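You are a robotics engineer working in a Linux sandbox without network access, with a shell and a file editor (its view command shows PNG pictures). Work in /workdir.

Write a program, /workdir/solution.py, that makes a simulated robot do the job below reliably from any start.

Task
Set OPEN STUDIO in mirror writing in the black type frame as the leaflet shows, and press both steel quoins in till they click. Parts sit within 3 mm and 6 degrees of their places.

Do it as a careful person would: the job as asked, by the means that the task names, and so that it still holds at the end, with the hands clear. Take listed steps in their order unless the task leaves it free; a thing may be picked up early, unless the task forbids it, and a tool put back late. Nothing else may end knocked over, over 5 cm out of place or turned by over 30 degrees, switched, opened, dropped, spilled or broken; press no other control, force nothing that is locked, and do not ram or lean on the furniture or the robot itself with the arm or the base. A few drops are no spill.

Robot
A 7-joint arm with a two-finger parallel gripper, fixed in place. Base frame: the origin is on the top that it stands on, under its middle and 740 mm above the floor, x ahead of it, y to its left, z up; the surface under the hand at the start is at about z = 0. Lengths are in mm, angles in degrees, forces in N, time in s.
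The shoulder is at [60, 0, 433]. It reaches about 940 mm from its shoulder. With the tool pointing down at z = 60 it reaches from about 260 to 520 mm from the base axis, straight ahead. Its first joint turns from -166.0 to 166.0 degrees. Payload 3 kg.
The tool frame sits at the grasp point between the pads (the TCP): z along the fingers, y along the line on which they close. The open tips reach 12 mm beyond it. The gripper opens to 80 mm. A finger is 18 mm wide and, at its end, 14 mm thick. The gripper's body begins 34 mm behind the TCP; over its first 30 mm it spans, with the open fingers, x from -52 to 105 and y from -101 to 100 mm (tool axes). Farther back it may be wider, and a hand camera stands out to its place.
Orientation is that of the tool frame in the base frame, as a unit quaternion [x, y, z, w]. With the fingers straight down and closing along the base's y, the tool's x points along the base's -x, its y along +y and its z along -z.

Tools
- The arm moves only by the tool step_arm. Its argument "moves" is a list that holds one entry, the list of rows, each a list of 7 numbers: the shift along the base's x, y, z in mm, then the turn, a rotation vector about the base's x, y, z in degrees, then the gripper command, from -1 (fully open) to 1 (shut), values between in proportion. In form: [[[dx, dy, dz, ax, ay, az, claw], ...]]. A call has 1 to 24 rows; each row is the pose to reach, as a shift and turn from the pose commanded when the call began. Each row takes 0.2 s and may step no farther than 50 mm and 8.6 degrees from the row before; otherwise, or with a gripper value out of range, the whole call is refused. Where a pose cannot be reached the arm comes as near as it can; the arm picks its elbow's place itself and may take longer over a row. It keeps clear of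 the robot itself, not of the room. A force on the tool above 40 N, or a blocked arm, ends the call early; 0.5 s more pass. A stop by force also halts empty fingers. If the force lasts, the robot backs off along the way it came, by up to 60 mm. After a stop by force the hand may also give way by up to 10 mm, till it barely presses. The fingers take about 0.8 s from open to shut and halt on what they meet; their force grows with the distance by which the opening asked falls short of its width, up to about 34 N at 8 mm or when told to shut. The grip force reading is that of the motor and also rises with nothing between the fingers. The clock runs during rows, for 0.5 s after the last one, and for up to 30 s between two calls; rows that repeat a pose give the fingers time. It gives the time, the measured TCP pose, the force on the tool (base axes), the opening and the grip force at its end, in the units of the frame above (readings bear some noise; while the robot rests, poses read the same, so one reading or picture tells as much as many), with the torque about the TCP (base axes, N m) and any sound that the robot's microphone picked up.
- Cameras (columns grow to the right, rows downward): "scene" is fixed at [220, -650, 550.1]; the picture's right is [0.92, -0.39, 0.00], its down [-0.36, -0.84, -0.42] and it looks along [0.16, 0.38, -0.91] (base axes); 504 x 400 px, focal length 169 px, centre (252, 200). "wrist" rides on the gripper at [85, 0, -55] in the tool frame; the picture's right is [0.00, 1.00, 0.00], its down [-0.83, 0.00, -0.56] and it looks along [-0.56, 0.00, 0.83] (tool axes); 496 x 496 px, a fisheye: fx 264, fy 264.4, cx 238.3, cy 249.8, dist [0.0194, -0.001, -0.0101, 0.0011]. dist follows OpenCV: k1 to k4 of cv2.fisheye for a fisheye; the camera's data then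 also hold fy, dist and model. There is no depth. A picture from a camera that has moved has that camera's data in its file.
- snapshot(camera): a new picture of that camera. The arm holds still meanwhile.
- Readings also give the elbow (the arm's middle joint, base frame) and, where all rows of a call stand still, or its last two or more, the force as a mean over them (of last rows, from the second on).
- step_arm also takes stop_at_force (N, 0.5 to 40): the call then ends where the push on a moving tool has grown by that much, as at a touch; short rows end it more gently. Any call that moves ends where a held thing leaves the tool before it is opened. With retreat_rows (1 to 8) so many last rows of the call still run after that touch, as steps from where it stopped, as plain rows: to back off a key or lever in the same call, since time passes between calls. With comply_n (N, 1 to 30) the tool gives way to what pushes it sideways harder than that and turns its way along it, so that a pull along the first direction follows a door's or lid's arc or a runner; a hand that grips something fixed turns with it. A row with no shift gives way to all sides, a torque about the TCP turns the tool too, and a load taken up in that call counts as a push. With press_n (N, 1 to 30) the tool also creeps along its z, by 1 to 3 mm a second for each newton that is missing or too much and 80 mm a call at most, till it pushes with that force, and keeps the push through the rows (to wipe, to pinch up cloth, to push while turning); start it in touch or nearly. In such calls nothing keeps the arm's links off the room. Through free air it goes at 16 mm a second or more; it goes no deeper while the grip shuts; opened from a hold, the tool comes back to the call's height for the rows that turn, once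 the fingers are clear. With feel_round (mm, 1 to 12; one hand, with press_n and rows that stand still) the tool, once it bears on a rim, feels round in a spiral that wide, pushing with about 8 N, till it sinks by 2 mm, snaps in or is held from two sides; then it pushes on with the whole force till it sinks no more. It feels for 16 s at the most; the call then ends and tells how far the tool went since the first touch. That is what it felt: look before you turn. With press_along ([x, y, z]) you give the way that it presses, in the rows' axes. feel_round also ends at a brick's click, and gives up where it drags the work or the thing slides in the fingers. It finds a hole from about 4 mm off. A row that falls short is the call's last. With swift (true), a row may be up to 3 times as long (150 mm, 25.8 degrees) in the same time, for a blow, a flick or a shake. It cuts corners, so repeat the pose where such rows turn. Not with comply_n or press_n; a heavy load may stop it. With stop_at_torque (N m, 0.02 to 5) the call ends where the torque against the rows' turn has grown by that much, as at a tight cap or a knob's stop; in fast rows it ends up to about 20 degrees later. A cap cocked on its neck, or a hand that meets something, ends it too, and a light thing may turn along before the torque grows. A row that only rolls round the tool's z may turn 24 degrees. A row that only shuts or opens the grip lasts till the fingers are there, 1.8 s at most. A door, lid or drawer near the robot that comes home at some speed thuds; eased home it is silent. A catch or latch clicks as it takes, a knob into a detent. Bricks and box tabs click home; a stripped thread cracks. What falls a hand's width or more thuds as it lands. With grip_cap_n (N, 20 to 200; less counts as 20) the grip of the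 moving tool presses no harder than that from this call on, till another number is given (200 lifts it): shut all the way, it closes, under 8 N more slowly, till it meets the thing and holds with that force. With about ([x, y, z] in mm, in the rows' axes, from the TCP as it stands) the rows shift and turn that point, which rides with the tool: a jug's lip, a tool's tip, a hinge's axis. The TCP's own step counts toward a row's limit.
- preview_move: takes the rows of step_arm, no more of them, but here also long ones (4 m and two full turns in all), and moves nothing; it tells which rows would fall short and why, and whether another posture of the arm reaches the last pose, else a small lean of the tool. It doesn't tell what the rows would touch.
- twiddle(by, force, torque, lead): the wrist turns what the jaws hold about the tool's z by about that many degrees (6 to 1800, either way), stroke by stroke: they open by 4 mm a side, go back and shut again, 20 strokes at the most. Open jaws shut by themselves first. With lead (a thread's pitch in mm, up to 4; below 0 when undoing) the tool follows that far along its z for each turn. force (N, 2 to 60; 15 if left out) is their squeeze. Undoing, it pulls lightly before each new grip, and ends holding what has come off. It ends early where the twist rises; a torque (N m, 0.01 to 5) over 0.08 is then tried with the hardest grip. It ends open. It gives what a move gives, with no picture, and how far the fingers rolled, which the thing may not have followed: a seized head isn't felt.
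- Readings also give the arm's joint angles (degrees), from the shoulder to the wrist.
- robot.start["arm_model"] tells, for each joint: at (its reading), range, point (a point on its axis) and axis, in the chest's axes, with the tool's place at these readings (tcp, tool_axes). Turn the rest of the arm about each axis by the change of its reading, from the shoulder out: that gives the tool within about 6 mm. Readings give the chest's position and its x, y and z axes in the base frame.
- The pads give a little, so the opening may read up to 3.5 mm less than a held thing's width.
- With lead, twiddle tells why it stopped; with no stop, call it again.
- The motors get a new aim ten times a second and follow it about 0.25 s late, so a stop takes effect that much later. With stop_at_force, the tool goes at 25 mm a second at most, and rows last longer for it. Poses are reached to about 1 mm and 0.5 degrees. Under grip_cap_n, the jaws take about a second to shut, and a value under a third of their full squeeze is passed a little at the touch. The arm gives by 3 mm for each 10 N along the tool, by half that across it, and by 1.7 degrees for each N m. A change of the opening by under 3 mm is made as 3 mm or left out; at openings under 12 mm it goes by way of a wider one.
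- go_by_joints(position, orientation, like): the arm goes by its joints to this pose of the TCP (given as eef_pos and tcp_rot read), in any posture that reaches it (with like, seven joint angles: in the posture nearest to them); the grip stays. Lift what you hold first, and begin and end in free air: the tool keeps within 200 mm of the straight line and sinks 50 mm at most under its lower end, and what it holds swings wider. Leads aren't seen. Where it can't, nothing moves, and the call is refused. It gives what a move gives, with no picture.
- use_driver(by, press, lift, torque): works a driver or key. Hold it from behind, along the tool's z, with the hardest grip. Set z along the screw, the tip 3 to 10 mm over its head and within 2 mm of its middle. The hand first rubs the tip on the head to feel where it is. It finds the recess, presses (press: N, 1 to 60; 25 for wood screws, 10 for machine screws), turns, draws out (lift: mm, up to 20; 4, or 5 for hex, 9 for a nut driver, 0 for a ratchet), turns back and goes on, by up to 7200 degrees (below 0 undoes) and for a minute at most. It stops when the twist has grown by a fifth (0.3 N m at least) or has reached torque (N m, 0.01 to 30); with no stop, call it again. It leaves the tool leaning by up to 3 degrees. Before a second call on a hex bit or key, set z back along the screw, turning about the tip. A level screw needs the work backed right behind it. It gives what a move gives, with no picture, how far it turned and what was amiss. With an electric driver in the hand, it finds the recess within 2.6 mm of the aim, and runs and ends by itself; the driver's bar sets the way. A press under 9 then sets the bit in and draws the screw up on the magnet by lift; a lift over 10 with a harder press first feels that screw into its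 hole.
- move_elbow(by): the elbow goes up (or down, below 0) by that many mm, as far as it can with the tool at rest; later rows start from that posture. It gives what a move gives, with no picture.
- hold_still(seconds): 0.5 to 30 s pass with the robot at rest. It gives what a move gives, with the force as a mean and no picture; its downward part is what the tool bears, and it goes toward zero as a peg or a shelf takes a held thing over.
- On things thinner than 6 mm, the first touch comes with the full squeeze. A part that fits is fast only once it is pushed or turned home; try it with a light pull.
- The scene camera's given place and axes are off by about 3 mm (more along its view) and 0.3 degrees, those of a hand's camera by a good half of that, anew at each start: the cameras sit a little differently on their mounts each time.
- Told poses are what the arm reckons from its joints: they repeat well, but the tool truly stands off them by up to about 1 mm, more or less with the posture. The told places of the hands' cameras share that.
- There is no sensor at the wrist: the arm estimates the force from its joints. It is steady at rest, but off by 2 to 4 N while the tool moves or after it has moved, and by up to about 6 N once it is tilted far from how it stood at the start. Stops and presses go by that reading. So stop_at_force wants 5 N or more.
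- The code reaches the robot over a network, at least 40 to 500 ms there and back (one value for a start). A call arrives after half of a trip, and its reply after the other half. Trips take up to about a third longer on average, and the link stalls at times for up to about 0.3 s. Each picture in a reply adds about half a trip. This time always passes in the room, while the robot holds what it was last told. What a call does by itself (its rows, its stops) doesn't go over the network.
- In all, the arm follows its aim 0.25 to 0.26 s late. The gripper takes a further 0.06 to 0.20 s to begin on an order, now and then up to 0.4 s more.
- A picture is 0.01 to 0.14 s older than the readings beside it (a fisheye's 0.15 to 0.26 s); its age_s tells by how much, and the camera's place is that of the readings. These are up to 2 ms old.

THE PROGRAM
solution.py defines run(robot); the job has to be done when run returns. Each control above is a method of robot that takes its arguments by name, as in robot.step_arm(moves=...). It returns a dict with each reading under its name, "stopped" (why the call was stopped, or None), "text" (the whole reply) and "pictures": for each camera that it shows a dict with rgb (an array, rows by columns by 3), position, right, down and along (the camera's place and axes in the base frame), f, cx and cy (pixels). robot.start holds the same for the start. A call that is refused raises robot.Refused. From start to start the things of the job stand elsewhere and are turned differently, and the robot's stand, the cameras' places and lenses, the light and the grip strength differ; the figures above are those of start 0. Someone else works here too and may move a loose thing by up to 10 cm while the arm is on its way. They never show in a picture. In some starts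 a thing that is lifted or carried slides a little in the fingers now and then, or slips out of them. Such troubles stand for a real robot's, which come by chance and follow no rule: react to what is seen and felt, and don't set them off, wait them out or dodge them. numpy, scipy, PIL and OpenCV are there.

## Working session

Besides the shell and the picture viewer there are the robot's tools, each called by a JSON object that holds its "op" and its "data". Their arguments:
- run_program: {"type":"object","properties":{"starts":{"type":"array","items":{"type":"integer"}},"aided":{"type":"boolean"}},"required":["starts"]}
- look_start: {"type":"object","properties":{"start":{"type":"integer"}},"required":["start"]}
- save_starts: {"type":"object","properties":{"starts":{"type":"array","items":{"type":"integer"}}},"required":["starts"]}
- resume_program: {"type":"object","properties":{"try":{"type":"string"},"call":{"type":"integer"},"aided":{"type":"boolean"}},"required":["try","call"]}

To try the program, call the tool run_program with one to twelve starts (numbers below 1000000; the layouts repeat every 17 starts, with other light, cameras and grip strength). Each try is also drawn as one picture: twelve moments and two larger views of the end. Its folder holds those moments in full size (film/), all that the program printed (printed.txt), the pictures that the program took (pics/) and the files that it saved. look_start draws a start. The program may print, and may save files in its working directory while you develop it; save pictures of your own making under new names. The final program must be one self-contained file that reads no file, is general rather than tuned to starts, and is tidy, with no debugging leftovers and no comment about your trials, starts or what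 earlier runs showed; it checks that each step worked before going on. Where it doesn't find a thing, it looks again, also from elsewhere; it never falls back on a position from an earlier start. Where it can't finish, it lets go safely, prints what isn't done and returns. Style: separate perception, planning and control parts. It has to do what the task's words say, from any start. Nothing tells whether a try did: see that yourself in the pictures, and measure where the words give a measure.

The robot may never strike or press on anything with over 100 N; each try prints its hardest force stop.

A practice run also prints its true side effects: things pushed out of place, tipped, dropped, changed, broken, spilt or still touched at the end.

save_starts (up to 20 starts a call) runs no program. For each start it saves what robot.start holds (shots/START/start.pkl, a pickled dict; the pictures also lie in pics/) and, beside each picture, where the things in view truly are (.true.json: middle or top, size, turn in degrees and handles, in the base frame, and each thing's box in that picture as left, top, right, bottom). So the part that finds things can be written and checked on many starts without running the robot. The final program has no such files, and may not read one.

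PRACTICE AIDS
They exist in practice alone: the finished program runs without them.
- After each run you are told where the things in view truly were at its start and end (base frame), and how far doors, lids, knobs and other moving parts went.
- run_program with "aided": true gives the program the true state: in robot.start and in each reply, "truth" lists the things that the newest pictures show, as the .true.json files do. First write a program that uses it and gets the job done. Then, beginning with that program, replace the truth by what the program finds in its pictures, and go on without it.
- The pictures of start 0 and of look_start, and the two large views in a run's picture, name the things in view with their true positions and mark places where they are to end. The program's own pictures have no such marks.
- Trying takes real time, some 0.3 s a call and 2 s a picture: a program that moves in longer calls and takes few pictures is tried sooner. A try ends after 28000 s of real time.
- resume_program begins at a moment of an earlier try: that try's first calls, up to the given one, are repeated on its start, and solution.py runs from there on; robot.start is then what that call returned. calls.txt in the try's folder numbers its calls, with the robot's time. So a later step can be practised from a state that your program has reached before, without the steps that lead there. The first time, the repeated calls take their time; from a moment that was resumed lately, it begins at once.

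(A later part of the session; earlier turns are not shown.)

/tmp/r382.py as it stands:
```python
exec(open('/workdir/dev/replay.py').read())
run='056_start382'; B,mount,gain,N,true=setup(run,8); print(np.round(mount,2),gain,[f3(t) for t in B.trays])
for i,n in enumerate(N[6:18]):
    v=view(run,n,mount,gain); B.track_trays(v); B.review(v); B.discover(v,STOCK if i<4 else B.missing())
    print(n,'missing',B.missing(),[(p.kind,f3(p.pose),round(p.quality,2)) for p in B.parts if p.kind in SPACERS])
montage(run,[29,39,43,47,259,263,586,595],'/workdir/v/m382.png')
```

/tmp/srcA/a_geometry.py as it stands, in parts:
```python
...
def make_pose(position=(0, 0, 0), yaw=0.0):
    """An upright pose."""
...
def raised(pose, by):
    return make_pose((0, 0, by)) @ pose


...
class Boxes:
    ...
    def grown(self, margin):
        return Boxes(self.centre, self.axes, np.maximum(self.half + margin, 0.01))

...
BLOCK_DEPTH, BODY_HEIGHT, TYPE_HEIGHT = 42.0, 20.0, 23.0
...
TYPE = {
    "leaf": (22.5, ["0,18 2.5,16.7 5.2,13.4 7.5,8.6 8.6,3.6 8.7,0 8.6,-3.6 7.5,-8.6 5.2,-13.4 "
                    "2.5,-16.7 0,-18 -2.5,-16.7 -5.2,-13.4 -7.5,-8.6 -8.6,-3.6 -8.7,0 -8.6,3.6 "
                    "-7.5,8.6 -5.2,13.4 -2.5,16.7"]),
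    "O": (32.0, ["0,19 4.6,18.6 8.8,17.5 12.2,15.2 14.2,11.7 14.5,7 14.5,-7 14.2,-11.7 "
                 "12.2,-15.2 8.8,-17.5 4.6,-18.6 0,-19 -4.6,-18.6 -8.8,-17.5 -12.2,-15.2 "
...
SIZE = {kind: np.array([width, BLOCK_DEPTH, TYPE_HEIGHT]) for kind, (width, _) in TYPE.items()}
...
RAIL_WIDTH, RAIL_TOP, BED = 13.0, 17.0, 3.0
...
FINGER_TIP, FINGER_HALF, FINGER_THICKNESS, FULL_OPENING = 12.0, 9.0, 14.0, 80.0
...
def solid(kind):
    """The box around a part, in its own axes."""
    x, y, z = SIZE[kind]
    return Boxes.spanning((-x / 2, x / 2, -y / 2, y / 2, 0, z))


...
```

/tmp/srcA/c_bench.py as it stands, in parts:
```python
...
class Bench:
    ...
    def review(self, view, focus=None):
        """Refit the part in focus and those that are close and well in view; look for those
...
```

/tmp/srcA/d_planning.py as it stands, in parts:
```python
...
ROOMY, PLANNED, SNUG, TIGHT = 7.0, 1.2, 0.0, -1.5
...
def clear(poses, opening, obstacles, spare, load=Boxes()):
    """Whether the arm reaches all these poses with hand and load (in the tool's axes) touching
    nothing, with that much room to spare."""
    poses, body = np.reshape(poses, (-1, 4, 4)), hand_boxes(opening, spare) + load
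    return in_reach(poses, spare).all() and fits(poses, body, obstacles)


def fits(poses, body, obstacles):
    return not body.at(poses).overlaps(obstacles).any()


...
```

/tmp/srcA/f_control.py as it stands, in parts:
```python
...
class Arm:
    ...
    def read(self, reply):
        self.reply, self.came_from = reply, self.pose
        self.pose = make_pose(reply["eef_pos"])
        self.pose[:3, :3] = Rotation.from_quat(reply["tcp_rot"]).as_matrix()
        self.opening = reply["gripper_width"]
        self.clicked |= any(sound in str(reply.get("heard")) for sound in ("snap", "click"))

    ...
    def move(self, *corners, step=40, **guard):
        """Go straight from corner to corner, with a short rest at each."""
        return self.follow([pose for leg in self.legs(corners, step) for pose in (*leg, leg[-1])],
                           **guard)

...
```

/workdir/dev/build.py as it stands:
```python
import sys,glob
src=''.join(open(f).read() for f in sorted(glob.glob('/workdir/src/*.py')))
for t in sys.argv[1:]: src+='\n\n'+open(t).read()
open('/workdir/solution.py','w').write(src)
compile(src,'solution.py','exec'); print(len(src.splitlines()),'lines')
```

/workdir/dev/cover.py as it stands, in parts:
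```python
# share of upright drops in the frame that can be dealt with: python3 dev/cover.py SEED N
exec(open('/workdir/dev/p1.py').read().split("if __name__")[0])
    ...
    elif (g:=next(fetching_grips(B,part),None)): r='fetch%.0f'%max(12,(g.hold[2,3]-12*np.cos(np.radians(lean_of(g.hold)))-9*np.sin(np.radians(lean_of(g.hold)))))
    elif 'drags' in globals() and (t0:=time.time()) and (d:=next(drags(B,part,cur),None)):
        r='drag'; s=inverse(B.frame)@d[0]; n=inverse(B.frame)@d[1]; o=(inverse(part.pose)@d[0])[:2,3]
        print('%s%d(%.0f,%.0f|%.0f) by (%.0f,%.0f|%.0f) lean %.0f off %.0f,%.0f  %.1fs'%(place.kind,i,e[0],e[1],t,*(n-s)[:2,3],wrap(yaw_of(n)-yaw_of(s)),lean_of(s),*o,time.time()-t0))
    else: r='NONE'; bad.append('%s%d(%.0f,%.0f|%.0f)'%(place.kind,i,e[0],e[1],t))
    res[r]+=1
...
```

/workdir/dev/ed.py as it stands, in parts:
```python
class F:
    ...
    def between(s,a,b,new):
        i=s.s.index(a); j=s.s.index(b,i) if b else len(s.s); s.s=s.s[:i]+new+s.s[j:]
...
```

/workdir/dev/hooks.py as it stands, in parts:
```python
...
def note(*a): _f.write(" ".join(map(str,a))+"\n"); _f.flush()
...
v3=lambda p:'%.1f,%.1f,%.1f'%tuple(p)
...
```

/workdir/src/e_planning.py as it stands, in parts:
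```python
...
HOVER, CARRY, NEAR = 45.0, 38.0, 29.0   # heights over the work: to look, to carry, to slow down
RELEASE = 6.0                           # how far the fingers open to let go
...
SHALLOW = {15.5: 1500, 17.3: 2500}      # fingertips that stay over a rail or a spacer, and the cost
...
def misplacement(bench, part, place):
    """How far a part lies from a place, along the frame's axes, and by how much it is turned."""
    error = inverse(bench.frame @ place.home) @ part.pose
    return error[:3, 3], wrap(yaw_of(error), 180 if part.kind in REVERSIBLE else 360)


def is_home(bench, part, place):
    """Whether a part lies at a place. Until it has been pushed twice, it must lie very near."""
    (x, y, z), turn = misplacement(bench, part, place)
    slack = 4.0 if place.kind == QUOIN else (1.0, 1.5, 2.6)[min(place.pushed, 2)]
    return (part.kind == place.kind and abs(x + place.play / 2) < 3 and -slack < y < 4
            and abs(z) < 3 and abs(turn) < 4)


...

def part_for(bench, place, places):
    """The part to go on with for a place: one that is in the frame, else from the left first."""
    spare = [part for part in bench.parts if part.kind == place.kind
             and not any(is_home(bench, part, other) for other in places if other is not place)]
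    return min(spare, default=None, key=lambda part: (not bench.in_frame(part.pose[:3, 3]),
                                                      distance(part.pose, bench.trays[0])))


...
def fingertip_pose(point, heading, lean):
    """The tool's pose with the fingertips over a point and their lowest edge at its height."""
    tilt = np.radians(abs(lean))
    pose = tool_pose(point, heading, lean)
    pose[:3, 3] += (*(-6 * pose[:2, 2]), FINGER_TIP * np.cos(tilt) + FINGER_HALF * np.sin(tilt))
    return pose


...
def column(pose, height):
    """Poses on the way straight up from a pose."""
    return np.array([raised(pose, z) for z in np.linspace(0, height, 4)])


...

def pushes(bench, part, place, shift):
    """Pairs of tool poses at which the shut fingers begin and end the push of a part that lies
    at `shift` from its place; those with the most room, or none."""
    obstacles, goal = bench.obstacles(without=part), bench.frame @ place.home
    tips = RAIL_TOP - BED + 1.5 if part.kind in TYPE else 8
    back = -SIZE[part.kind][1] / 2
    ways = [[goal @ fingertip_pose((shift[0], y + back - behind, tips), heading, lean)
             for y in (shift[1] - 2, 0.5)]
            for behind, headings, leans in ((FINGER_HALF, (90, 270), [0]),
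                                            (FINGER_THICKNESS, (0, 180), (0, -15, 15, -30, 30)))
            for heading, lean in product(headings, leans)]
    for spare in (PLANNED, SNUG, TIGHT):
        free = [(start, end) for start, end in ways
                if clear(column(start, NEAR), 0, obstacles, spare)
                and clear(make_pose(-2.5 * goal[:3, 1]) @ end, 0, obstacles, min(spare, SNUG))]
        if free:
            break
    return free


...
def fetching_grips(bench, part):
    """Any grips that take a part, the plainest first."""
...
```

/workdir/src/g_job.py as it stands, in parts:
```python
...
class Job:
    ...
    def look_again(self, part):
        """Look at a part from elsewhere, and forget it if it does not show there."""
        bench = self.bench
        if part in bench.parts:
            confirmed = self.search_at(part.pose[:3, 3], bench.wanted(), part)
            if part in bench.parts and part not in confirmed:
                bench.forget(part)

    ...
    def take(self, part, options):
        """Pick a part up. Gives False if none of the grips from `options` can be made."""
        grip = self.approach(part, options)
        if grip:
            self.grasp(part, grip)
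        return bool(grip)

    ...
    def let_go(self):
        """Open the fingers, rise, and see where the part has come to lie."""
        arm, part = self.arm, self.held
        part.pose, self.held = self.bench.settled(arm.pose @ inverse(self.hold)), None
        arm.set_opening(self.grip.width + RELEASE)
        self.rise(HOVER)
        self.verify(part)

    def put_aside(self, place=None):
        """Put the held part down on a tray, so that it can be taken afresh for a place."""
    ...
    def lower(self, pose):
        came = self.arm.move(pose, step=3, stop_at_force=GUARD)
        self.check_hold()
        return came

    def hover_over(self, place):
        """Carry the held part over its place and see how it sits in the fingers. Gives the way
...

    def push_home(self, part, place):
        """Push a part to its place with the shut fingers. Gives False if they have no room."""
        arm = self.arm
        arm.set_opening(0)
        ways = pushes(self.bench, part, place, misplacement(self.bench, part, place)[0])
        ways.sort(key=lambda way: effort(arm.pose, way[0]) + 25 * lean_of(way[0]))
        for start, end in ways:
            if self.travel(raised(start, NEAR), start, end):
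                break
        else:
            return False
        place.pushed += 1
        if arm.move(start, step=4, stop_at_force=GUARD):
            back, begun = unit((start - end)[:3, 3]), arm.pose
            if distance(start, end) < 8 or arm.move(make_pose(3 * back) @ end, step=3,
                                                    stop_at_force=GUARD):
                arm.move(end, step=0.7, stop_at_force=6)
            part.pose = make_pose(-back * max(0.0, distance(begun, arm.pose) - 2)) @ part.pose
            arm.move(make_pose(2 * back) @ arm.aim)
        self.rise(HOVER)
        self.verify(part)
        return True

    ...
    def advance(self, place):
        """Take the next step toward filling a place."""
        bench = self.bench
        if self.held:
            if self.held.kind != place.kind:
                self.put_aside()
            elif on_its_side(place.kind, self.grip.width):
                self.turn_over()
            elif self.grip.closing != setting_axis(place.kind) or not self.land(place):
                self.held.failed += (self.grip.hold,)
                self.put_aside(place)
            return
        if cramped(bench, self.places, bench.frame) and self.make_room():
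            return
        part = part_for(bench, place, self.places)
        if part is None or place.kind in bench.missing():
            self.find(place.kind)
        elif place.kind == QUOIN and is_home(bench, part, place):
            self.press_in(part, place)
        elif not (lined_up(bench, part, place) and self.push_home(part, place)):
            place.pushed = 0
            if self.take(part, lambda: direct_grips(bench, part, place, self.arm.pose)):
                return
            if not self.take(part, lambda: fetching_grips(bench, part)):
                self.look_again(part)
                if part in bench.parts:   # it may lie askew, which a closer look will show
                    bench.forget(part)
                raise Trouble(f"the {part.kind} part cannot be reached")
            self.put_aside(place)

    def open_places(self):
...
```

```bash
cd /workdir && grep -v "travel\| go \|move_elbow\|snap\|approach" runs/059_start368/dev.txt | cut -c1-130 | head -80
```

```text
== test P 17.3 1 0
no grip
== test E 15.5 1 0
   review E(0.0,-0.4,0.0|0.0)
   grip E lean 0 drag 0 skew 0 axis 1 h 28
6  1224s grasp 194.6,365.5,62.3 f 1.3,0.4,0.1 w 56.2   
7  1227s grasp 194.4,365.2,32.9 f 0.5,0.3,-1.1 w 56.2   
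8  1229s grasp 194.4,365.2,33.0 f 0.4,0.3,-1.0 w 41.0   
9  1231s grasp 194.4,365.9,70.8 f -0.8,0.9,0.1 w 41.0   
   held E (0.7,0.6,-0.0|-0.0,-0.0,0.0) 0.84
   held E (0.3,-0.1,-0.1|-0.0,-0.0,-0.0) 0.79
19  1252s lower 163.0,365.7,33.2 f -1.0,0.7,-0.4 w 41.0 STOP stopped in row 14: GUARD  
20  1253s let_go 163.0,365.7,33.1 f -1.3,0.7,-0.8 w 47.9   
21  1255s rise 163.0,365.4,77.9 f -0.8,1.7,-0.1 w 47.9   
   review E(0.2,-0.4,0.0|0.0)
== test N 17.3 0 0
   review N(-0.4,0.4,0.0|-0.0)
   grip N lean 0 drag 0 skew 0 axis 0 h 29
29  1268s grasp 137.3,423.0,63.8 f 0.2,-0.7,1.1 w 47.9   
30  1271s grasp 137.5,422.3,34.4 f 0.1,0.0,-0.1 w 47.9   
31  1273s grasp 137.5,422.4,34.6 f -0.4,0.3,-0.1 w 32.8   
32  1275s grasp 137.4,422.5,72.4 f 0.2,0.4,1.2 w 32.8   
   held N (-0.9,-0.6,0.2|0.0,-0.0,-0.0) 0.74
   held N (-0.6,-0.8,0.0|0.0,-0.0,0.1) 0.78
41  1286s lower 120.5,408.5,34.8 f -1.0,0.0,0.3 w 32.8   
42  1288s let_go 120.5,408.5,34.7 f 0.4,-0.9,0.7 w 39.6   
43  1289s rise 120.2,408.5,79.7 f -0.1,0.4,0.2 w 39.6   
   review N(-0.4,0.1,0.0|0.1)
== test S 17.3 1 15
no grip
== test T 15.5 1 15
   review T(0.8,-0.3,0.0|-0.4)
   grip T lean 15 drag 0 skew 0 axis 1 h 29
51  1305s grasp 23.4,422.8,63.9 f 2.1,0.8,0.5 w 55.8   
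52  1307s grasp 23.5,422.6,35.3 f -1.9,0.2,0.4 w 55.8   
53  1309s grasp 23.5,422.6,35.4 f -1.9,0.2,0.6 w 41.0   
54  1312s grasp 23.4,422.7,73.1 f -0.4,1.3,-0.9 w 41.0   
   held T (0.2,0.5,0.2|-0.0,0.0,0.0) 0.77
   held T (0.1,0.0,0.1|-0.0,0.0,0.0) 0.83
63  1323s lower 14.4,388.2,35.4 f -1.6,-1.0,-0.8 w 41.0   
64  1325s let_go 14.4,388.1,35.3 f -1.4,-0.8,-1.1 w 47.9   
65  1326s rise 13.9,388.3,79.7 f 1.6,-0.5,-1.1 w 47.9   
   review T(-0.4,-0.2,0.0|-0.2)
== test D 17.3 1 0
   review D(-1.2,-0.1,0.0|0.3)
   grip D lean 0 drag 0 skew 0 axis 1 h 29
73  1338s grasp 79.8,479.0,63.8 f 0.8,1.4,-0.1 w 55.8   
74  1341s grasp 80.0,478.7,34.3 f 0.5,1.5,-0.5 w 55.8   
75  1343s grasp 79.9,478.7,34.5 f 0.5,1.6,-0.3 w 40.7   
76  1345s grasp 80.2,480.1,72.6 f 0.2,0.2,-1.6 w 40.7   
   held D (0.6,0.1,-0.2|0.0,-0.1,-0.0) 0.73
   held D (0.6,0.0,-0.3|0.0,-0.1,0.0) 0.77
85  1356s lower 78.3,450.4,38.3 f 0.3,-0.7,0.8 w 40.7 STOP stopped in row 13: GUARD  
86  1358s let_go 78.3,450.4,38.3 f 0.4,-0.8,1.0 w 47.5   
87  1360s rise 78.3,450.1,83.3 f -0.4,1.2,0.6 w 47.5   
   review D(-0.0,0.3,0.0|0.4)
== test P 18.5 1 0
no grip
89  1362s rise 78.5,450.3,160.7 f -0.5,0.3,-0.3 w 47.5   
END wi(-51.0,-246.4,5.3|75.5) na(-99.7,-234.1,5.3|75.4) qu(-6.3,-294.3,5.3|75.7) qu(16.3,-206.7,5.3|75.5) le(65.9,48.4,3.0|7.2) le
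```

```bash
cd /workdir && cat > /tmp/e4.py <<'EOF'
exec(open('/workdir/dev/ed.py').read())
with F('src/e_planning.py') as f:
    f.between('def pushes(bench','    for spare in (PLANNED, SNUG, TIGHT):\n        free = [(start','''def pushes(bench, part, place, shift, turn=0.0, axis=1):
    """Pairs of tool poses at which the shut fingers begin and end the push, along one of the
    frame's axes, of a part that is so far off its place; those with the most room, or none."""
    facing = make_pose(yaw=0 if axis else -90)
    obstacles, goal = bench.obstacles(without=part), bench.frame @ place.home @ facing
    across, along = np.array(shift[:2]) @ facing[:2, :2]
    tips = (5, RAIL_TOP - BED + 1.5)[axis] if part.kind in TYPE else 8
    back, gap = -SIZE[part.kind][axis] / 2, max(2, 1 + 0.3 * abs(turn))
    ways = [[goal @ fingertip_pose((across, y + back - behind, tips), heading, lean)
             for y in (along - gap, 0.5)]
            for behind, headings, leans in ((FINGER_HALF, (90, 270), [0]),
                                            (FINGER_THICKNESS, (0, 180), (0, -15, 15, -30, 30)))
            for heading, lean in product(headings, leans)]
''')
    f('''def part_for(bench''','''def shoving_axes(bench, part, place):
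    """The frame's axes along which pushes may bring a block that cannot be gripped to its place:
    first on to the far side, which sets it square, then up to its neighbour."""
    (x, y, _), turn = misplacement(bench, part, place)
    near = part.kind in TYPE and abs(turn) < 30 and -BLOCK_DEPTH < min(x, y) and max(x, y) < 4
    return [axis for axis, due in ((1, y < -2 or abs(turn) > 4), (0, x < -2)) if near and due]


def part_for(bench''')
with F('src/g_job.py') as f:
    f('''    def push_home(self, part, place):''','''    def push_home(self, part, place, axis=1):''')
    f('''misplacement(self.bench, part, place)[0])''','''*misplacement(self.bench, part, place), axis)''')
    f('''            if not self.take(part, lambda: fetching_grips(bench, part)):
                self.look_again(part)
''','''            if self.take(part, lambda: fetching_grips(bench, part)):
                self.put_aside(place)
            elif not any(self.push_home(part, place, axis)
                         for axis in shoving_axes(bench, part, place)):
                self.look_again(part)
''')
    f('''cannot be reached")
            self.put_aside(place)
''','''cannot be reached")
''')
with F('dev/cover.py') as f:
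    f.between("    elif 'drags' in globals()","    else: r='NONE'","    elif any(pushes(B,part,place,e,t,a) for a in shoving_axes(B,part,place)): r='shove'\n")
EOF
python3 /tmp/e4.py; cat > dev/x_awk.py <<'EOF'
_land=Job.land; _rng=np.random.default_rng(SEED if 'SEED' in globals() else 1); _done=set()
def _awk(j,place):
    arm,b,part=j.arm,j.bench,j.held
    if place.kind not in TYPE or id(place) in _done: return _land(j,place)
    _done.add(id(place))
    if not j.hover_over(place): return False
    for _ in range(300):
        x,y,t=_rng.uniform(-15,-2),_rng.uniform(-16,-2),_rng.uniform(-20,20)*(_rng.random()<.7)
        q=b.frame@place.home@make_pose((x,y,0),t)
        if not fits(raised(q,.5),solid(part.kind).grown((1,1,0)),b.obstacles(without=part)): continue
        z=next((z for z in range(1,26,2) if clear(column(raised(q,z)@j.hold,20),j.grip.width+RELEASE,b.obstacles(without=part),PLANNED)),None)
        if z: break
    else: return _land(j,place)
    note('   AWK',place.kind,'%.0f,%.0f|%.0f from %d'%(x,y,t,z))
    arm.move(raised(q,NEAR)@j.hold,step=8); j.lower(raised(q,z)@j.hold); j.let_go(); return True
Job.land=_awk
_ph=Job.push_home
def _push(j,part,place,axis=1):
    e,t=misplacement(j.bench,part,place); note('   PUSH axis',axis,v3(e),'%.0f'%t); return _ph(j,part,place,axis)
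Job.push_home=_push
if 'NOSHALLOW' in globals(): SHALLOW.clear()
EOF
echo "NOSHALLOW=1" > /tmp/ns.py; python3 dev/build.py /tmp/ns.py dev/hooks.py dev/x_awk.py; OMP_NUM_THREADS=1 python3 /tmp/r382.py 2>&1 | cut -c1-250
```

```text
2457 lines
[ 0.32  0.97 -1.93 -0.23  0.18  0.11] [0.98 0.98 1.04] ['(320.4,91.7,-0.0|-94.4)', '(311.5,-424.4,-0.0|-90.1)']
29 missing ['leaf', 'O', 'narrow spacer', 'U', 'wide spacer', 'quoin'] []
33 missing ['leaf', 'O', 'narrow spacer', 'U', 'wide spacer', 'quoin'] []
39 missing ['leaf', 'U'] [('wide spacer', '(345.6,-404.5,5.3|89.7)', 1.0), ('narrow spacer', '(295.5,-404.3,5.3|89.7)', 0.84)]
43 missing ['leaf'] [('wide spacer', '(345.4,-404.4,5.3|89.8)', 1.0), ('narrow spacer', '(295.6,-404.8,5.3|89.8)', 0.9)]
47 missing ['leaf'] [('wide spacer', '(345.4,-404.4,5.3|89.8)', 1.0), ('narrow spacer', '(295.6,-404.8,5.3|89.8)', 0.9)]
51 missing ['leaf'] [('wide spacer', '(345.4,-404.4,5.3|89.8)', 1.0), ('narrow spacer', '(295.6,-404.8,5.3|89.8)', 0.9)]
55 missing ['leaf'] [('wide spacer', '(345.4,-404.4,5.3|89.8)', 1.0), ('narrow spacer', '(295.6,-404.8,5.3|89.8)', 0.9)]
59 missing ['leaf'] [('wide spacer', '(345.4,-404.4,5.3|89.8)', 1.0), ('narrow spacer', '(295.6,-404.8,5.3|89.8)', 0.9)]
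63 missing ['leaf'] [('wide spacer', '(345.4,-404.4,5.3|89.8)', 1.0), ('narrow spacer', '(295.6,-404.8,5.3|89.8)', 0.9)]
67 missing ['leaf'] [('wide spacer', '(345.4,-404.4,5.3|89.8)', 1.0), ('narrow spacer', '(295.6,-404.8,5.3|89.8)', 0.9)]
71 missing ['leaf'] [('wide spacer', '(345.4,-404.4,5.3|89.8)', 1.0), ('narrow spacer', '(295.6,-404.8,5.3|89.8)', 0.9)]
76 missing ['leaf'] [('wide spacer', '(345.4,-404.4,5.3|89.8)', 1.0), ('narrow spacer', '(295.6,-404.8,5.3|89.8)', 0.9)]
```

{"op": "run_program", "data": {"starts": [382,371]}}

```text
start 382: the program ran to its end; ended at 1237 s after 493 calls; force stops 0; side effects: none; picture: runs/060_start382/film.png
truly, at the start (base frame, mm): type frame middle [333.0, -152.0, 9.0], turned -87.0 degrees; leaf block middle [316.0, 12.0, 17.0], turned -94.0 degrees; letter o block middle [322.0, 92.0, 17.0], turned -95.0 degrees; letter p block middle [231.0, 120.0, 17.0], turned 75.0 degrees; letter e block middle [396.0, 6.0, 17.0], turned -90.0 degrees; letter n block middle [402.0, 86.0, 17.0], turned -99.0 degrees; leaf block middle [230.0, -340.0, 17.0], turned -90.0 degrees; letter s block middle [237.0, 17.0, 17.0], turned -90.0 degrees; letter t block middle [328.0, 171.0, 17.0], turned -98.0 degrees; letter u block middle [104.0, -406.0, 12.0], turned -141.0 degrees; letter d block middle [408.0, 166.0, 17.0], turned -93.0 degrees; letter i block middle [271.0, 178.0, 17.0], turned -87.0 degrees; letter o block middle [254.0, -523.0, 17.0], turned -51.0 degrees; narrow spacer bar middle [295.0, -405.0, 13.0], turned -90.0 degrees; wide spacer bar middle [345.0, -405.0, 13.0], turned -90.0 degrees; spring quoin middle [400.0, -350.0, 14.0], turned -90.0 degrees
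truly, at the end (base frame, mm): type frame middle [333.0, -152.0, 9.0], turned -87.0 degrees; leaf block middle [384.0, -218.0, 15.0], turned -87.0 degrees; letter o block middle [383.0, -191.0, 15.0], turned -87.0 degrees; letter p block middle [380.0, -162.0, 15.0], turned -87.0 degrees; letter e block middle [380.0, -137.0, 15.0], turned -87.0 degrees; letter n block middle [378.0, -95.0, 15.0], turned -87.0 degrees; leaf block middle [230.0, -340.0, 17.0], turned -90.0 degrees; letter s block middle [237.0, 17.0, 17.0], turned -90.0 degrees; letter t block middle [328.0, 171.0, 17.0], turned -98.0 degrees; letter u block middle [104.0, -406.0, 12.0], turned -141.0 degrees; letter d block middle [408.0, 166.0, 17.0], turned -93.0 degrees; letter i block middle [271.0, 178.0, 17.0], turned -87.0 degrees; letter o block middle [254.0, -523.0, 17.0], turned -51.0 degrees; narrow spacer bar middle [295.0, -405.0, 13.0], turned -90.0 degrees; wide spacer bar middle [345.0, -405.0, 13.0], turned -90.0 degrees; spring quoin middle [400.0, -350.0, 14.0], turned -90.0 degrees
Trying again, as the N part cannot be reached.
Trying again, as the N part cannot be reached.
Trying again, as the N part cannot be reached.
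Trying again, as the N part cannot be reached.
Trying again, as the N part cannot be reached.
Trying again, as the N part cannot be reached.
Trying again, as the N part cannot be reached.
Trying again, as the N part cannot be reached.
Trying again, as the N part cannot be reached.
Trying again, as the N part cannot be reached.
Trying again, as the N part cannot be reached.
Trying again, as the N part cannot be reached.
Trying again, as the N part cannot be reached.
Trying again, as the N part cannot be reached.
Trying again, as the N part cannot be reached.
Trying again, as the N part cannot be reached.
Trying again, as the N part cannot be reached.
Stopped: the N part could not be set.
Not done: N, leaf, narrow spacer, S, T, U, D, I, O, wide spacer, quoin, quoin

start 371: the program ran to its end; ended at 1219 s after 465 calls; force stops 0; side effects: none; picture: runs/060_start371/film.png
truly, at the start (base frame, mm): type frame middle [99.0, 534.0, 9.0], turned 44.0 degrees; leaf block middle [-25.0, 421.0, 17.0], turned 45.0 degrees; letter o block middle [-81.0, 364.0, 17.0], turned 44.0 degrees; letter p block middle [-6.0, 317.0, 17.0], turned 0.0 degrees; letter e block middle [-81.0, 477.0, 17.0], turned 49.0 degrees; letter n block middle [-138.0, 421.0, 17.0], turned 40.0 degrees; leaf block middle [290.0, 615.0, 17.0], turned 45.0 degrees; letter s block middle [32.0, 364.0, 17.0], turned 49.0 degrees; letter t block middle [-138.0, 308.0, 17.0], turned 41.0 degrees; letter u block middle [423.0, 629.0, 12.0], turned -67.0 degrees; letter d block middle [-194.0, 364.0, 17.0], turned 46.0 degrees; letter i block middle [-81.0, 251.0, 17.0], turned 40.0 degrees; letter o block middle [404.0, 730.0, 17.0], turned 163.0 degrees; narrow spacer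 bar middle [290.0, 707.0, 13.0], turned 45.0 degrees; wide spacer bar middle [255.0, 742.0, 13.0], turned 45.0 degrees; spring quoin middle [177.0, 742.0, 14.0], turned 45.0 degrees
truly, at the end (base frame, mm): type frame middle [98.0, 534.0, 9.0], turned 44.0 degrees; leaf block middle [115.0, 616.0, 15.0], turned 44.0 degrees; letter o block middle [96.0, 597.0, 15.0], turned 44.0 degrees; letter p block middle [75.0, 577.0, 15.0], turned 44.0 degrees; letter e block middle [58.0, 561.0, 15.0], turned 44.0 degrees; letter n block middle [27.0, 532.0, 15.0], turned 44.0 degrees; leaf block middle [290.0, 615.0, 17.0], turned 45.0 degrees; letter s block middle [32.0, 364.0, 17.0], turned 49.0 degrees; letter t block middle [-138.0, 308.0, 17.0], turned 41.0 degrees; letter u block middle [423.0, 629.0, 12.0], turned -67.0 degrees; letter d block middle [-194.0, 364.0, 17.0], turned 46.0 degrees; letter i block middle [-81.0, 251.0, 17.0], turned 40.0 degrees; letter o block middle [404.0, 730.0, 17.0], turned 163.0 degrees; narrow spacer bar middle [290.0, 707.0, 13.0], turned 45.0 degrees; wide spacer bar middle [255.0, 742.0, 13.0], turned 45.0 degrees; spring quoin middle [177.0, 742.0, 14.0], turned 45.0 degrees
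Trying again, as the N part cannot be reached.
Trying again, as the N part cannot be reached.
Trying again, as the N part cannot be reached.
Trying again, as the N part cannot be reached.
Trying again, as the N part cannot be reached.
Trying again, as the N part cannot be reached.
Trying again, as the N part cannot be reached.
Trying again, as the N part cannot be reached.
Trying again, as the N part cannot be reached.
Trying again, as the N part cannot be reached.
Trying again, as the N part cannot be reached.
Trying again, as the N part cannot be reached.
Trying again, as the N part cannot be reached.
Trying again, as the arm did not get through.
Trying again, as the N part cannot be reached.
Trying again, as the N part cannot be reached.
Trying again, as the N part cannot be reached.
Trying again, as the N part cannot be reached.
Trying again, as the N part cannot be reached.
Stopped: the N part could not be set.
Not done: N, leaf, narrow spacer, S, T, U, D, I, O, wide spacer, quoin, quoin
```

```bash
cd /workdir && for r in 382 371; do grep "AWK\|PUSH\|== place\|TROUBLE\|review.*F(" runs/060_start$r/dev.txt | cut -c1-150 | awk '/review/{n=split($0,a," "); print "      ",a[n]; next} {print}' | uniq | head -48 | tr '\n' ';' | sed 's/  */ /g; s/== place/\n==/g'; echo; done; grep -B12 "did not get through" runs/060_start371/dev.txt | cut -c1-260 | tail -14
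```

```text
== 0 leaf (68.8,47.8,3.0|0.0); AWK leaf -8,-3|-0 from 13; leF(61.0,45.2,2.9|-0.2); PUSH axis 1 -7.8,-2.5,-0.1 -0; leF(61.0,48.0,2.9|0.1); PUSH axis 0 -7.8,0.3,-0.1 0; leF(69.4,47.6,2.9|-0.2);
== 1 O (41.5,47.8,3.0|0.0); AWK O -11,-10|13 from 13; OF(31.2,38.4,2.9|11.7); PUSH axis 1 -10.3,-9.3,-0.1 12; OF(33.7,48.1,2.9|-0.1); PUSH axis 0 -7.8,0.3,-0.1 -0; OF(41.5,47.7,2.9|0.0);
== 2 P (12.4,47.8,3.0|0.0); AWK P -8,-16|10 from 9; PF(4.2,32.4,2.8|9.8); PUSH axis 1 -8.2,-15.3,-0.2 10; PF(6.9,47.9,2.8|0.6); PUSH axis 0 -5.6,0.1,-0.2 1; PF(14.5,47.0,2.8|0.0);
== 3 E (-11.1,47.8,3.0|0.0); AWK E -11,-5|-8 from 7; EF(-23.2,42.3,2.8|-7.7); PUSH axis 1 -12.1,-5.5,-0.2 -8; EF(-24.9,48.0,2.8|0.1); PUSH axis 0 -13.8,0.2,-0.2 0; EF(-11.7,47.7,2.8|-0.0);
== 4 N (-38.7,47.8,3.0|0.0); AWK N -13,-10|-12 from 9; EF(-11.1,47.8,3.0|0.0); PUSH axis 1 -13.7,-10.0,-0.2 -12; PUSH axis 0 -16.1,0.4,-0.2 -0;TROUBLE the N part cannot be reached; PUSH axis 0 -15.5,0.3,-0.2 -0; NF(-54.7,48.2,2.8|-0.0);TROUBLE the N part cannot be reached; PUSH axis 0 -15.5,0.3,-0.2 -0;TROUBLE the N part cannot be reached; PUSH axis 0 -15.5,0.2,-0.2 -0; NF(-54.7,48.2,2.8|-0.1);TROUBLE the N part cannot be reached; PUSH axis 0 -16.0,0.5,-0.2 -0; NF(-54.7,48.2,2.8|-0.1);TROUBLE the N part cannot be reached; PUSH axis 0 -15.6,0.3,-0.2 -0;TROUBLE the N part cannot be reached; PUSH axis 0 -15.6,0.3,-0.2 -0;

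== 0 leaf (68.8,47.8,3.0|0.0); AWK leaf -8,-3|-0 from 13; leF(61.4,45.5,3.0|1.5); PUSH axis 1 -7.4,-2.2,-0.0 2; leF(61.9,48.3,3.0|-0.1); PUSH axis 0 -6.9,0.6,-0.0 -0; leF(68.9,47.9,3.0|-0.2);
== 1 O (41.5,47.8,3.0|0.0); AWK O -11,-10|13 from 13; OF(31.4,37.7,2.8|11.0); PUSH axis 1 -10.1,-10.0,-0.2 11; OF(34.2,48.2,2.8|0.0); PUSH axis 0 -7.3,0.5,-0.2 0; OF(41.4,47.8,2.8|0.3);
== 2 P (12.4,47.8,3.0|0.0); AWK P -8,-16|10 from 7; PF(5.2,33.1,2.8|10.0); PUSH axis 1 -7.3,-14.7,-0.2 10; PF(8.7,48.2,2.8|-0.3); PUSH axis 0 -3.8,0.4,-0.2 -0; PF(12.4,48.0,2.8|0.0);
== 3 E (-11.1,47.8,3.0|0.0); AWK E -11,-5|-8 from 3; PF(12.4,47.7,3.0|0.0); PUSH axis 1 -10.5,-5.0,-0.2 -8; EF(-24.9,48.3,2.8|-0.6); PUSH axis 0 -13.8,0.6,-0.2 -1; EF(-11.0,47.6,2.8|-0.3);
== 4 N (-38.7,47.8,3.0|0.0); AWK N -13,-10|-12 from 7; EF(-11.1,47.8,3.0|0.0); PUSH axis 1 -12.8,-8.7,-0.2 -12; PUSH axis 0 -15.5,0.5,-0.1 0;TROUBLE the N part cannot be reached; PUSH axis 0 -15.0,-0.1,-0.1 0;TROUBLE the N part cannot be reached; PUSH axis 0 -15.1,0.1,-0.1 -0;TROUBLE the N part cannot be reached; PUSH axis 0 -14.9,0.1,-0.1 0;TROUBLE the N part cannot be reached; PUSH axis 0 -15.1,-0.1,-0.1 0;TROUBLE the N part cannot be reached; PUSH axis 0 -15.1,0.0,-0.1 0;TROUBLE the N part cannot be reached; PUSH axis 0 -15.1,-0.0,-0.1 -0;TROUBLE the N part cannot be reached; PUSH axis 0 -15.2,-0.1,-0.1 -0;TROUBLE the N part cannot be reached;
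376  snap 70 visit/search_at
   review 
   discover missing []
   FORGET N (25.8,531.7,3.0|43.6)
TROUBLE the N part cannot be reached
377  968s find F-95.2,4.1,160.2 f 0.0,1.9,0.0 w 80.0   
379  970s go F-44.0,58.9,84.7 f -0.1,2.1,0.2 w 80.0   [80, 39, 11, 122, -21, 20, -165]
380  971s move_elbow F-44.1,58.9,84.8 f -0.0,2.0,0.2 w 80.0   [80, 39, 11, 123, -21, 20, -165]
381  snap 71 visit/look_round
383  977s go F-56.1,57.9,85.7 f 1.7,1.8,0.0 w 80.0   [111, 39, -13, 124, 26, 19, -52]
384  981s go F-64.8,57.9,84.4 f -0.0,2.0,-0.8 w 80.0 STOP stopped in row 18: the arm was blocked (arm near the robot's body); the commanded pose is now the measured one  [119, 40, -20, 124, 36, 21, 59]
385  983s rise F-64.3,57.8,96.8 f -0.1,2.0,0.3 w 80.0 STOP stopped in row 3: the arm was blocked (arm near the robot's body); the commanded pose is now the measured one  
TROUBLE the arm did not get through
```

```bash
cd /workdir && sed -i "s/_rng=np.random.default_rng(SEED if 'SEED' in globals() else 1)/_rng=np.random.default_rng()/" dev/x_awk.py && python3 dev/build.py dev/hooks.py dev/x_awk.py; cat > /tmp/awk.sh <<'EOF'
for d in "$@"; do echo "## $d"; grep "AWK\|PUSH\|== place\|TROUBLE\|review.*F(\|  grip\|CRASH" $d/dev.txt | cut -c1-150 | awk '/review/{n=split($0,a," "); print "      ",a[n]; next} {print}' | uniq | tr '\n' ';' | sed 's/  */ /g; s/== place/\n==/g; s/ drag 0//g; s/ skew 0//g; s/ lean 0//g; s/,[23]\.[0-9]|/|/g; s/ ([-0-9.,|]*);/:/g' | cut -c1-420; echo; done
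EOF
```

```text
2454 lines
```

{"op": "run_program", "data": {"starts": [382,371,368,366]}}

```text
start 382: the program ran to its end; ended at 1692 s after 964 calls; force stops 0; side effects: none; picture: runs/061_start382/film.png
truly, at the start (base frame, mm): type frame middle [333.0, -152.0, 9.0], turned -87.0 degrees; leaf block middle [316.0, 12.0, 17.0], turned -94.0 degrees; letter o block middle [322.0, 92.0, 17.0], turned -95.0 degrees; letter p block middle [231.0, 120.0, 17.0], turned 75.0 degrees; letter e block middle [396.0, 6.0, 17.0], turned -90.0 degrees; letter n block middle [402.0, 86.0, 17.0], turned -99.0 degrees; leaf block middle [230.0, -340.0, 17.0], turned -90.0 degrees; letter s block middle [237.0, 17.0, 17.0], turned -90.0 degrees; letter t block middle [328.0, 171.0, 17.0], turned -98.0 degrees; letter u block middle [104.0, -406.0, 12.0], turned -141.0 degrees; letter d block middle [408.0, 166.0, 17.0], turned -93.0 degrees; letter i block middle [271.0, 178.0, 17.0], turned -87.0 degrees; letter o block middle [254.0, -523.0, 17.0], turned -51.0 degrees; narrow spacer bar middle [295.0, -405.0, 13.0], turned -90.0 degrees; wide spacer bar middle [345.0, -405.0, 13.0], turned -90.0 degrees; spring quoin middle [400.0, -350.0, 14.0], turned -90.0 degrees
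truly, at the end (base frame, mm): type frame middle [334.0, -152.0, 9.0], turned -87.0 degrees; leaf block middle [385.0, -218.0, 15.0], turned -87.0 degrees; letter o block middle [384.0, -191.0, 15.0], turned -87.0 degrees; letter p block middle [382.0, -162.0, 15.0], turned -87.0 degrees; letter e block middle [381.0, -138.0, 15.0], turned -87.0 degrees; letter n block middle [379.0, -110.0, 15.0], turned -87.0 degrees; leaf block middle [378.0, -82.0, 15.0], turned -87.0 degrees; letter s block middle [331.0, -218.0, 15.0], turned -87.0 degrees; letter t block middle [330.0, -193.0, 15.0], turned -87.0 degrees; letter u block middle [328.0, -166.0, 15.0], turned -87.0 degrees; letter d block middle [327.0, -136.0, 15.0], turned -87.0 degrees; letter i block middle [326.0, -114.0, 15.0], turned -87.0 degrees; letter o block middle [324.0, -91.0, 15.0], turned -87.0 degrees; narrow spacer bar middle [354.0, -151.0, 11.0], turned -87.0 degrees; wide spacer bar middle [298.0, -154.0, 11.0], turned -87.0 degrees; spring quoin middle [279.0, -194.0, 12.0], turned -87.0 degrees
Trying again, as the quoin part met something in the frame.
OPEN STUDIO is set and both quoins have clicked.

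start 371: the program ran to its end; ended at 1585 s after 880 calls; force stops 0; side effects: none; picture: runs/061_start371/film.png
truly, at the start (base frame, mm): type frame middle [99.0, 534.0, 9.0], turned 44.0 degrees; leaf block middle [-25.0, 421.0, 17.0], turned 45.0 degrees; letter o block middle [-81.0, 364.0, 17.0], turned 44.0 degrees; letter p block middle [-6.0, 317.0, 17.0], turned 0.0 degrees; letter e block middle [-81.0, 477.0, 17.0], turned 49.0 degrees; letter n block middle [-138.0, 421.0, 17.0], turned 40.0 degrees; leaf block middle [290.0, 615.0, 17.0], turned 45.0 degrees; letter s block middle [32.0, 364.0, 17.0], turned 49.0 degrees; letter t block middle [-138.0, 308.0, 17.0], turned 41.0 degrees; letter u block middle [423.0, 629.0, 12.0], turned -67.0 degrees; letter d block middle [-194.0, 364.0, 17.0], turned 46.0 degrees; letter i block middle [-81.0, 251.0, 17.0], turned 40.0 degrees; letter o block middle [404.0, 730.0, 17.0], turned 163.0 degrees; narrow spacer bar middle [290.0, 707.0, 13.0], turned 45.0 degrees; wide spacer bar middle [255.0, 742.0, 13.0], turned 45.0 degrees; spring quoin middle [177.0, 742.0, 14.0], turned 45.0 degrees
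truly, at the end (base frame, mm): type frame middle [96.0, 535.0, 9.0], turned 43.0 degrees; leaf block middle [113.0, 617.0, 15.0], turned 43.0 degrees; letter o block middle [94.0, 598.0, 15.0], turned 43.0 degrees; letter p block middle [72.0, 578.0, 15.0], turned 43.0 degrees; letter e block middle [55.0, 562.0, 15.0], turned 43.0 degrees; letter n block middle [35.0, 543.0, 15.0], turned 43.0 degrees; leaf block middle [15.0, 523.0, 15.0], turned 43.0 degrees; letter s block middle [149.0, 575.0, 15.0], turned 43.0 degrees; letter t block middle [130.0, 558.0, 15.0], turned 43.0 degrees; letter u block middle [110.0, 539.0, 15.0], turned 43.0 degrees; letter d block middle [89.0, 519.0, 15.0], turned 43.0 degrees; letter i block middle [73.0, 503.0, 15.0], turned 43.0 degrees; letter o block middle [56.0, 488.0, 15.0], turned -137.0 degrees; narrow spacer bar middle [82.0, 550.0, 11.0], turned 43.0 degrees; wide spacer bar middle [121.0, 508.0, 11.0], turned 43.0 degrees; spring quoin middle [163.0, 520.0, 12.0], turned 43.0 degrees
OPEN STUDIO is set and both quoins have clicked.

start 368: the program ran to its end; ended at 1576 s after 897 calls; force stops 1, the hardest at 40 N; side effects: none; picture: runs/061_start368/film.png
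truly, at the start (base frame, mm): type frame middle [274.0, 198.0, 9.0], turned 60.0 degrees; leaf block middle [138.0, 308.0, 17.0], turned -45.0 degrees; letter o block middle [81.0, 364.0, 17.0], turned -46.0 degrees; letter p block middle [25.0, 308.0, 17.0], turned -49.0 degrees; letter e block middle [194.0, 364.0, 17.0], turned -41.0 degrees; letter n block middle [138.0, 421.0, 17.0], turned -50.0 degrees; leaf block middle [332.0, -7.0, 17.0], turned -45.0 degrees; letter s block middle [81.0, 251.0, 17.0], turned -41.0 degrees; letter t block middle [25.0, 421.0, 17.0], turned -49.0 degrees; letter u block middle [313.0, -113.0, 12.0], turned -71.0 degrees; letter d block middle [81.0, 477.0, 17.0], turned -44.0 degrees; letter i block middle [-38.0, 339.0, 17.0], turned 24.0 degrees; letter o block middle [459.0, -108.0, 17.0], turned 69.0 degrees; narrow spacer bar middle [424.0, -7.0, 13.0], turned -45.0 degrees; wide spacer bar middle [460.0, 28.0, 13.0], turned -45.0 degrees; spring quoin middle [460.0, 106.0, 14.0], turned -45.0 degrees
truly, at the end (base frame, mm): type frame middle [273.0, 199.0, 9.0], turned 60.0 degrees; leaf block middle [266.0, 283.0, 15.0], turned -120.0 degrees; letter o block middle [253.0, 259.0, 15.0], turned -120.0 degrees; letter p block middle [238.0, 234.0, 15.0], turned 60.0 degrees; letter e block middle [226.0, 213.0, 15.0], turned 60.0 degrees; letter n block middle [212.0, 189.0, 15.0], turned 60.0 degrees; leaf block middle [198.0, 165.0, 15.0], turned 60.0 degrees; letter s block middle [312.0, 253.0, 15.0], turned 60.0 degrees; letter t block middle [299.0, 231.0, 15.0], turned 60.0 degrees; letter u block middle [286.0, 208.0, 15.0], turned 60.0 degrees; letter d block middle [271.0, 182.0, 15.0], turned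 60.0 degrees; letter i block middle [260.0, 163.0, 15.0], turned -120.0 degrees; letter o block middle [248.0, 143.0, 15.0], turned 60.0 degrees; narrow spacer bar middle [255.0, 209.0, 11.0], turned 60.0 degrees; wide spacer bar middle [304.0, 181.0, 11.0], turned 60.0 degrees; spring quoin middle [342.0, 205.0, 12.0], turned 60.0 degrees
Trying again, as the leaf part was not where it had been.
Trying again, as the narrow spacer part cannot be reached.
Trying again, as the narrow spacer part cannot be reached.
Trying again, as the fingers met something beside the D part.
OPEN STUDIO is set and both quoins have clicked.

start 366: the program ran to its end; ended at 1420 s after 780 calls; force stops 0; side effects: none; picture: runs/061_start366/film.png
truly, at the start (base frame, mm): type frame middle [451.0, -37.0, 9.0], turned 49.0 degrees; leaf block middle [350.0, 95.0, 17.0], turned -45.0 degrees; letter o block middle [293.0, 152.0, 17.0], turned -46.0 degrees; letter p block middle [244.0, 83.0, 17.0], turned 176.0 degrees; letter e block middle [407.0, 152.0, 17.0], turned -41.0 degrees; letter n block middle [350.0, 209.0, 17.0], turned -50.0 degrees; leaf block middle [544.0, -219.0, 17.0], turned -45.0 degrees; letter s block middle [293.0, 39.0, 17.0], turned -41.0 degrees; letter t block middle [237.0, 209.0, 17.0], turned -49.0 degrees; letter u block middle [526.0, -339.0, 12.0], turned 21.0 degrees; letter d block middle [293.0, 265.0, 17.0], turned -44.0 degrees; letter i block middle [211.0, 140.0, 17.0], turned 26.0 degrees; letter o block middle [660.0, -308.0, 17.0], turned -97.0 degrees; narrow spacer bar middle [636.0, -219.0, 13.0], turned -45.0 degrees; wide spacer bar middle [672.0, -184.0, 13.0], turned -45.0 degrees; spring quoin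 middle [672.0, -106.0, 14.0], turned -45.0 degrees
truly, at the end (base frame, mm): type frame middle [451.0, -36.0, 9.0], turned 49.0 degrees; leaf block middle [460.0, 47.0, 15.0], turned -131.0 degrees; letter o block middle [442.0, 26.0, 15.0], turned -131.0 degrees; letter p block middle [423.0, 4.0, 15.0], turned 49.0 degrees; letter e block middle [408.0, -14.0, 15.0], turned 49.0 degrees; letter n block middle [390.0, -34.0, 15.0], turned 49.0 degrees; leaf block middle [371.0, -57.0, 15.0], turned 49.0 degrees; letter s block middle [499.0, 10.0, 15.0], turned 49.0 degrees; letter t block middle [482.0, -10.0, 15.0], turned 49.0 degrees; letter u block middle [465.0, -30.0, 15.0], turned 49.0 degrees; letter d block middle [446.0, -52.0, 15.0], turned 49.0 degrees; letter i block middle [431.0, -69.0, 15.0], turned -131.0 degrees; letter o block middle [416.0, -87.0, 15.0], turned -131.0 degrees; narrow spacer bar middle [436.0, -22.0, 11.0], turned 49.0 degrees; wide spacer bar middle [477.0, -60.0, 11.0], turned 49.0 degrees; spring quoin middle [520.0, -44.0, 12.0], turned 49.0 degrees
Trying again, as the leaf part was not where it had been.
OPEN STUDIO is set and both quoins have clicked.
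```

```bash
cd /workdir && for r in 382 371 368 366; do d=runs/061_start$r/dev.txt; echo $r awk $(grep -c AWK $d) shallow $(grep "  grip" $d | awk '$NF>=28' | wc -l) sidepush $(grep -c "PUSH axis 0" $d); done; bash /tmp/awk.sh runs/061_start368 | sed -n '7,14p'; grep -B14 "quoin part met" runs/061_start382/dev.txt | cut -c1-140 | tail -9;  grep -n "quoin part met" runs/061_start382/dev.txt; awk '/== place 6 /{p=1} /== place 7 /{p=0} p' runs/061_start368/dev.txt | grep -v "travel\| go \|move_elbow\|snap" | cut -c1-150 | head -50
```

```text
382 awk 10 shallow 9 sidepush 0
371 awk 10 shallow 9 sidepush 0
368 awk 10 shallow 10 sidepush 1
366 awk 10 shallow 7 sidepush 1
== 4 N: grip N lean 30 axis 1 h 27; AWK N -5,-9|-3 from 5; EF(-11.1,47.8|-0.0); grip N lean 30 axis 1 h 32; grip N lean 30 axis 1 h 23; NF(-38.3,28.4|0.3); PUSH axis 1 0.4,-19.3,-0.3 0; EF(-11.1,47.7|-0.0);
== 5 leaf: grip leaf lean 30 axis 1 h 27; leF(-67.5,-10.2|0.2); PUSH axis 1 -0.5,-57.9,-0.2 0; leF(-67.7,48.0|0.2);
== 6 narrow spacer: grip narrow spacer axis 1 h 16; naF(0.9,-10.8|0.0); PUSH axis 1 0.9,-31.7,-0.2 0; naF(-0.3,21.1|0.1);
== 7 S: grip S lean 44 skew 18 axis 0 h 18; grip S axis 1 h 20; AWK S -11,-15|-2 from 9; SF(56.3,-22.7|-3.2); SF(56.0,-22.5|-3.2); grip S axis 0 h 28; grip S axis 1 h 20; SF(66.7,-25.3|-0.4); PUSH axis 1 0.4,-19.4,-0.2 -0; SF(66.1,-6.0|-0.2);
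== 8 T: grip T axis 1 h 16; AWK T -10,-5|-10 from 21; TF(31.2,-10.2|-9.6); PUSH axis 1 -9.3,-4.4,-0.2 -10; TF(30.2,-5.6|0.3); PUSH axis 0 -10.3,0.2,-0.2 0; TF(40.8,-5.8|-0.1);
== 9 U: grip U axis 1 h 20; AWK U -14,-7|1 from 11; TF(40.5,-5.8|0.0); grip U axis 1 h 29; leF(68.7,47.7|0.0);TROUBLE the narrow spacer part cannot be reached; grip U axis 1 h 20; naF(-2.4,27.0|-179.9); naF(-0.5,33.3|180.0);TROUBLE the narrow spacer part cannot be reached; PUSH axis 1 0.8,-19.5,-0.1 -0; UF(13.9,-6.0|-0.1);
== 10 D: grip D axis 1 h 20; AWK D -10,-7|0 from 9; DF(-25.4,-13.5|0.2); DF(-25.4,-13.8|0.3); grip D axis 1 h 29; UF(14.0,-5.8|-0.0);TROUBLE the fingers met something beside the D part; DF(-25.4,-13.7|0.2); grip D axis 1 h 29; grip D axis 1 h 20; DF(-16.0,-24.9|0.5); PUSH axis 1 -0.2,-19.0,-0.1 1; DF(-16.1,-5.8|0.3);
== 11 I: grip I axis 1 h 20; AWK I -2,-10|-2 from 9; DF(-15.8,-5.9|-0.0); grip I lean 30 axis 1 h 32; grip I axis 1 h 20; DF(-15.8,-5.9|-0.0); PUSH axis 1 0.5,-19.2,-0.1 0; DF(-15.8,-5.9|-0.0);
874  1544s grasp 399.4,-349.1,25.2 f 0.0,0.6,0.4 w 45.4   
875  1547s grasp 399.8,-349.2,63.0 f -1.4,-1.4,-4.1 w 45.4   
877  1550s go F38.4,-56.4,61.3 f 0.7,0.5,-2.7 w 45.4   [-44, 32, 4, 165, 8, -16, -51]
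878  snap 135 inspect_frame/hover_over
   held quoin (0.8,-1.6,0.0|-0.0,0.0,0.0) 0.88
879  1551s land F37.8,-55.0,52.2 f 0.7,0.3,-1.6 w 45.4   
880  1553s lower F39.3,-54.7,40.7 f 0.4,0.3,0.3 w 45.4 STOP stopped in row 6: GUARD  
881  1554s rise F38.2,-55.4,51.8 f 0.1,-0.6,-3.5 w 45.4   
TROUBLE the quoin part met something in the frame
980:TROUBLE the quoin part met something in the frame
== place 6 narrow spacer (0.0,20.9,3.0|0.0)
417  696s approach F-67.8,17.1,76.8 f 0.9,-0.0,0.6 w 25.9   
   review na(-0.8,0.6,0.0|-0.2)
   grip narrow spacer lean 0 drag 0 skew 0 axis 1 h 16
423  707s grasp 425.6,-6.4,50.8 f -0.7,0.2,-0.7 w 25.9   
424  710s grasp 424.8,-6.8,21.7 f 0.3,0.9,0.5 w 25.9   
425  711s grasp 424.7,-6.8,21.8 f 0.1,0.7,0.5 w 11.2   
426  714s grasp 425.3,-6.9,58.9 f 0.5,0.6,-1.0 w 11.2   
   held narrow spacer (0.3,0.3,0.0|-0.0,0.0,0.1) 0.92
430  719s land F-0.4,-11.8,48.5 f 0.6,-0.0,-1.3 w 11.2   
431  722s lower F-0.7,-11.5,19.6 f 0.5,-0.2,-1.7 w 11.2   
432  724s let_go F-0.6,-11.4,19.7 f -0.1,0.3,-1.6 w 18.0   
433  725s rise F-0.4,-11.1,64.8 f 0.7,-0.4,-0.9 w 18.0   
   review naF(0.9,-10.8,2.8|0.0)
   PUSH axis 1 0.9,-31.7,-0.2 0
435  728s push_home F-0.4,-11.2,64.7 f 0.6,-0.3,-0.8 w 0.0   
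438  732s push_home F1.3,-32.7,22.9 f -0.7,-0.0,-0.3 w 0.0   
439  735s push_home F0.9,-1.4,23.0 f 1.6,0.1,0.2 w 0.0   
440  737s push_home F0.7,1.4,23.2 f 0.1,-0.8,-1.2 w 0.0   
441  738s push_home F0.9,-0.4,23.2 f -1.9,0.2,-0.8 w 0.0   
442  740s rise F0.6,-0.4,67.8 f 2.0,0.8,-1.7 w 0.0   
   review naF(-0.3,21.1,2.8|0.1)
```

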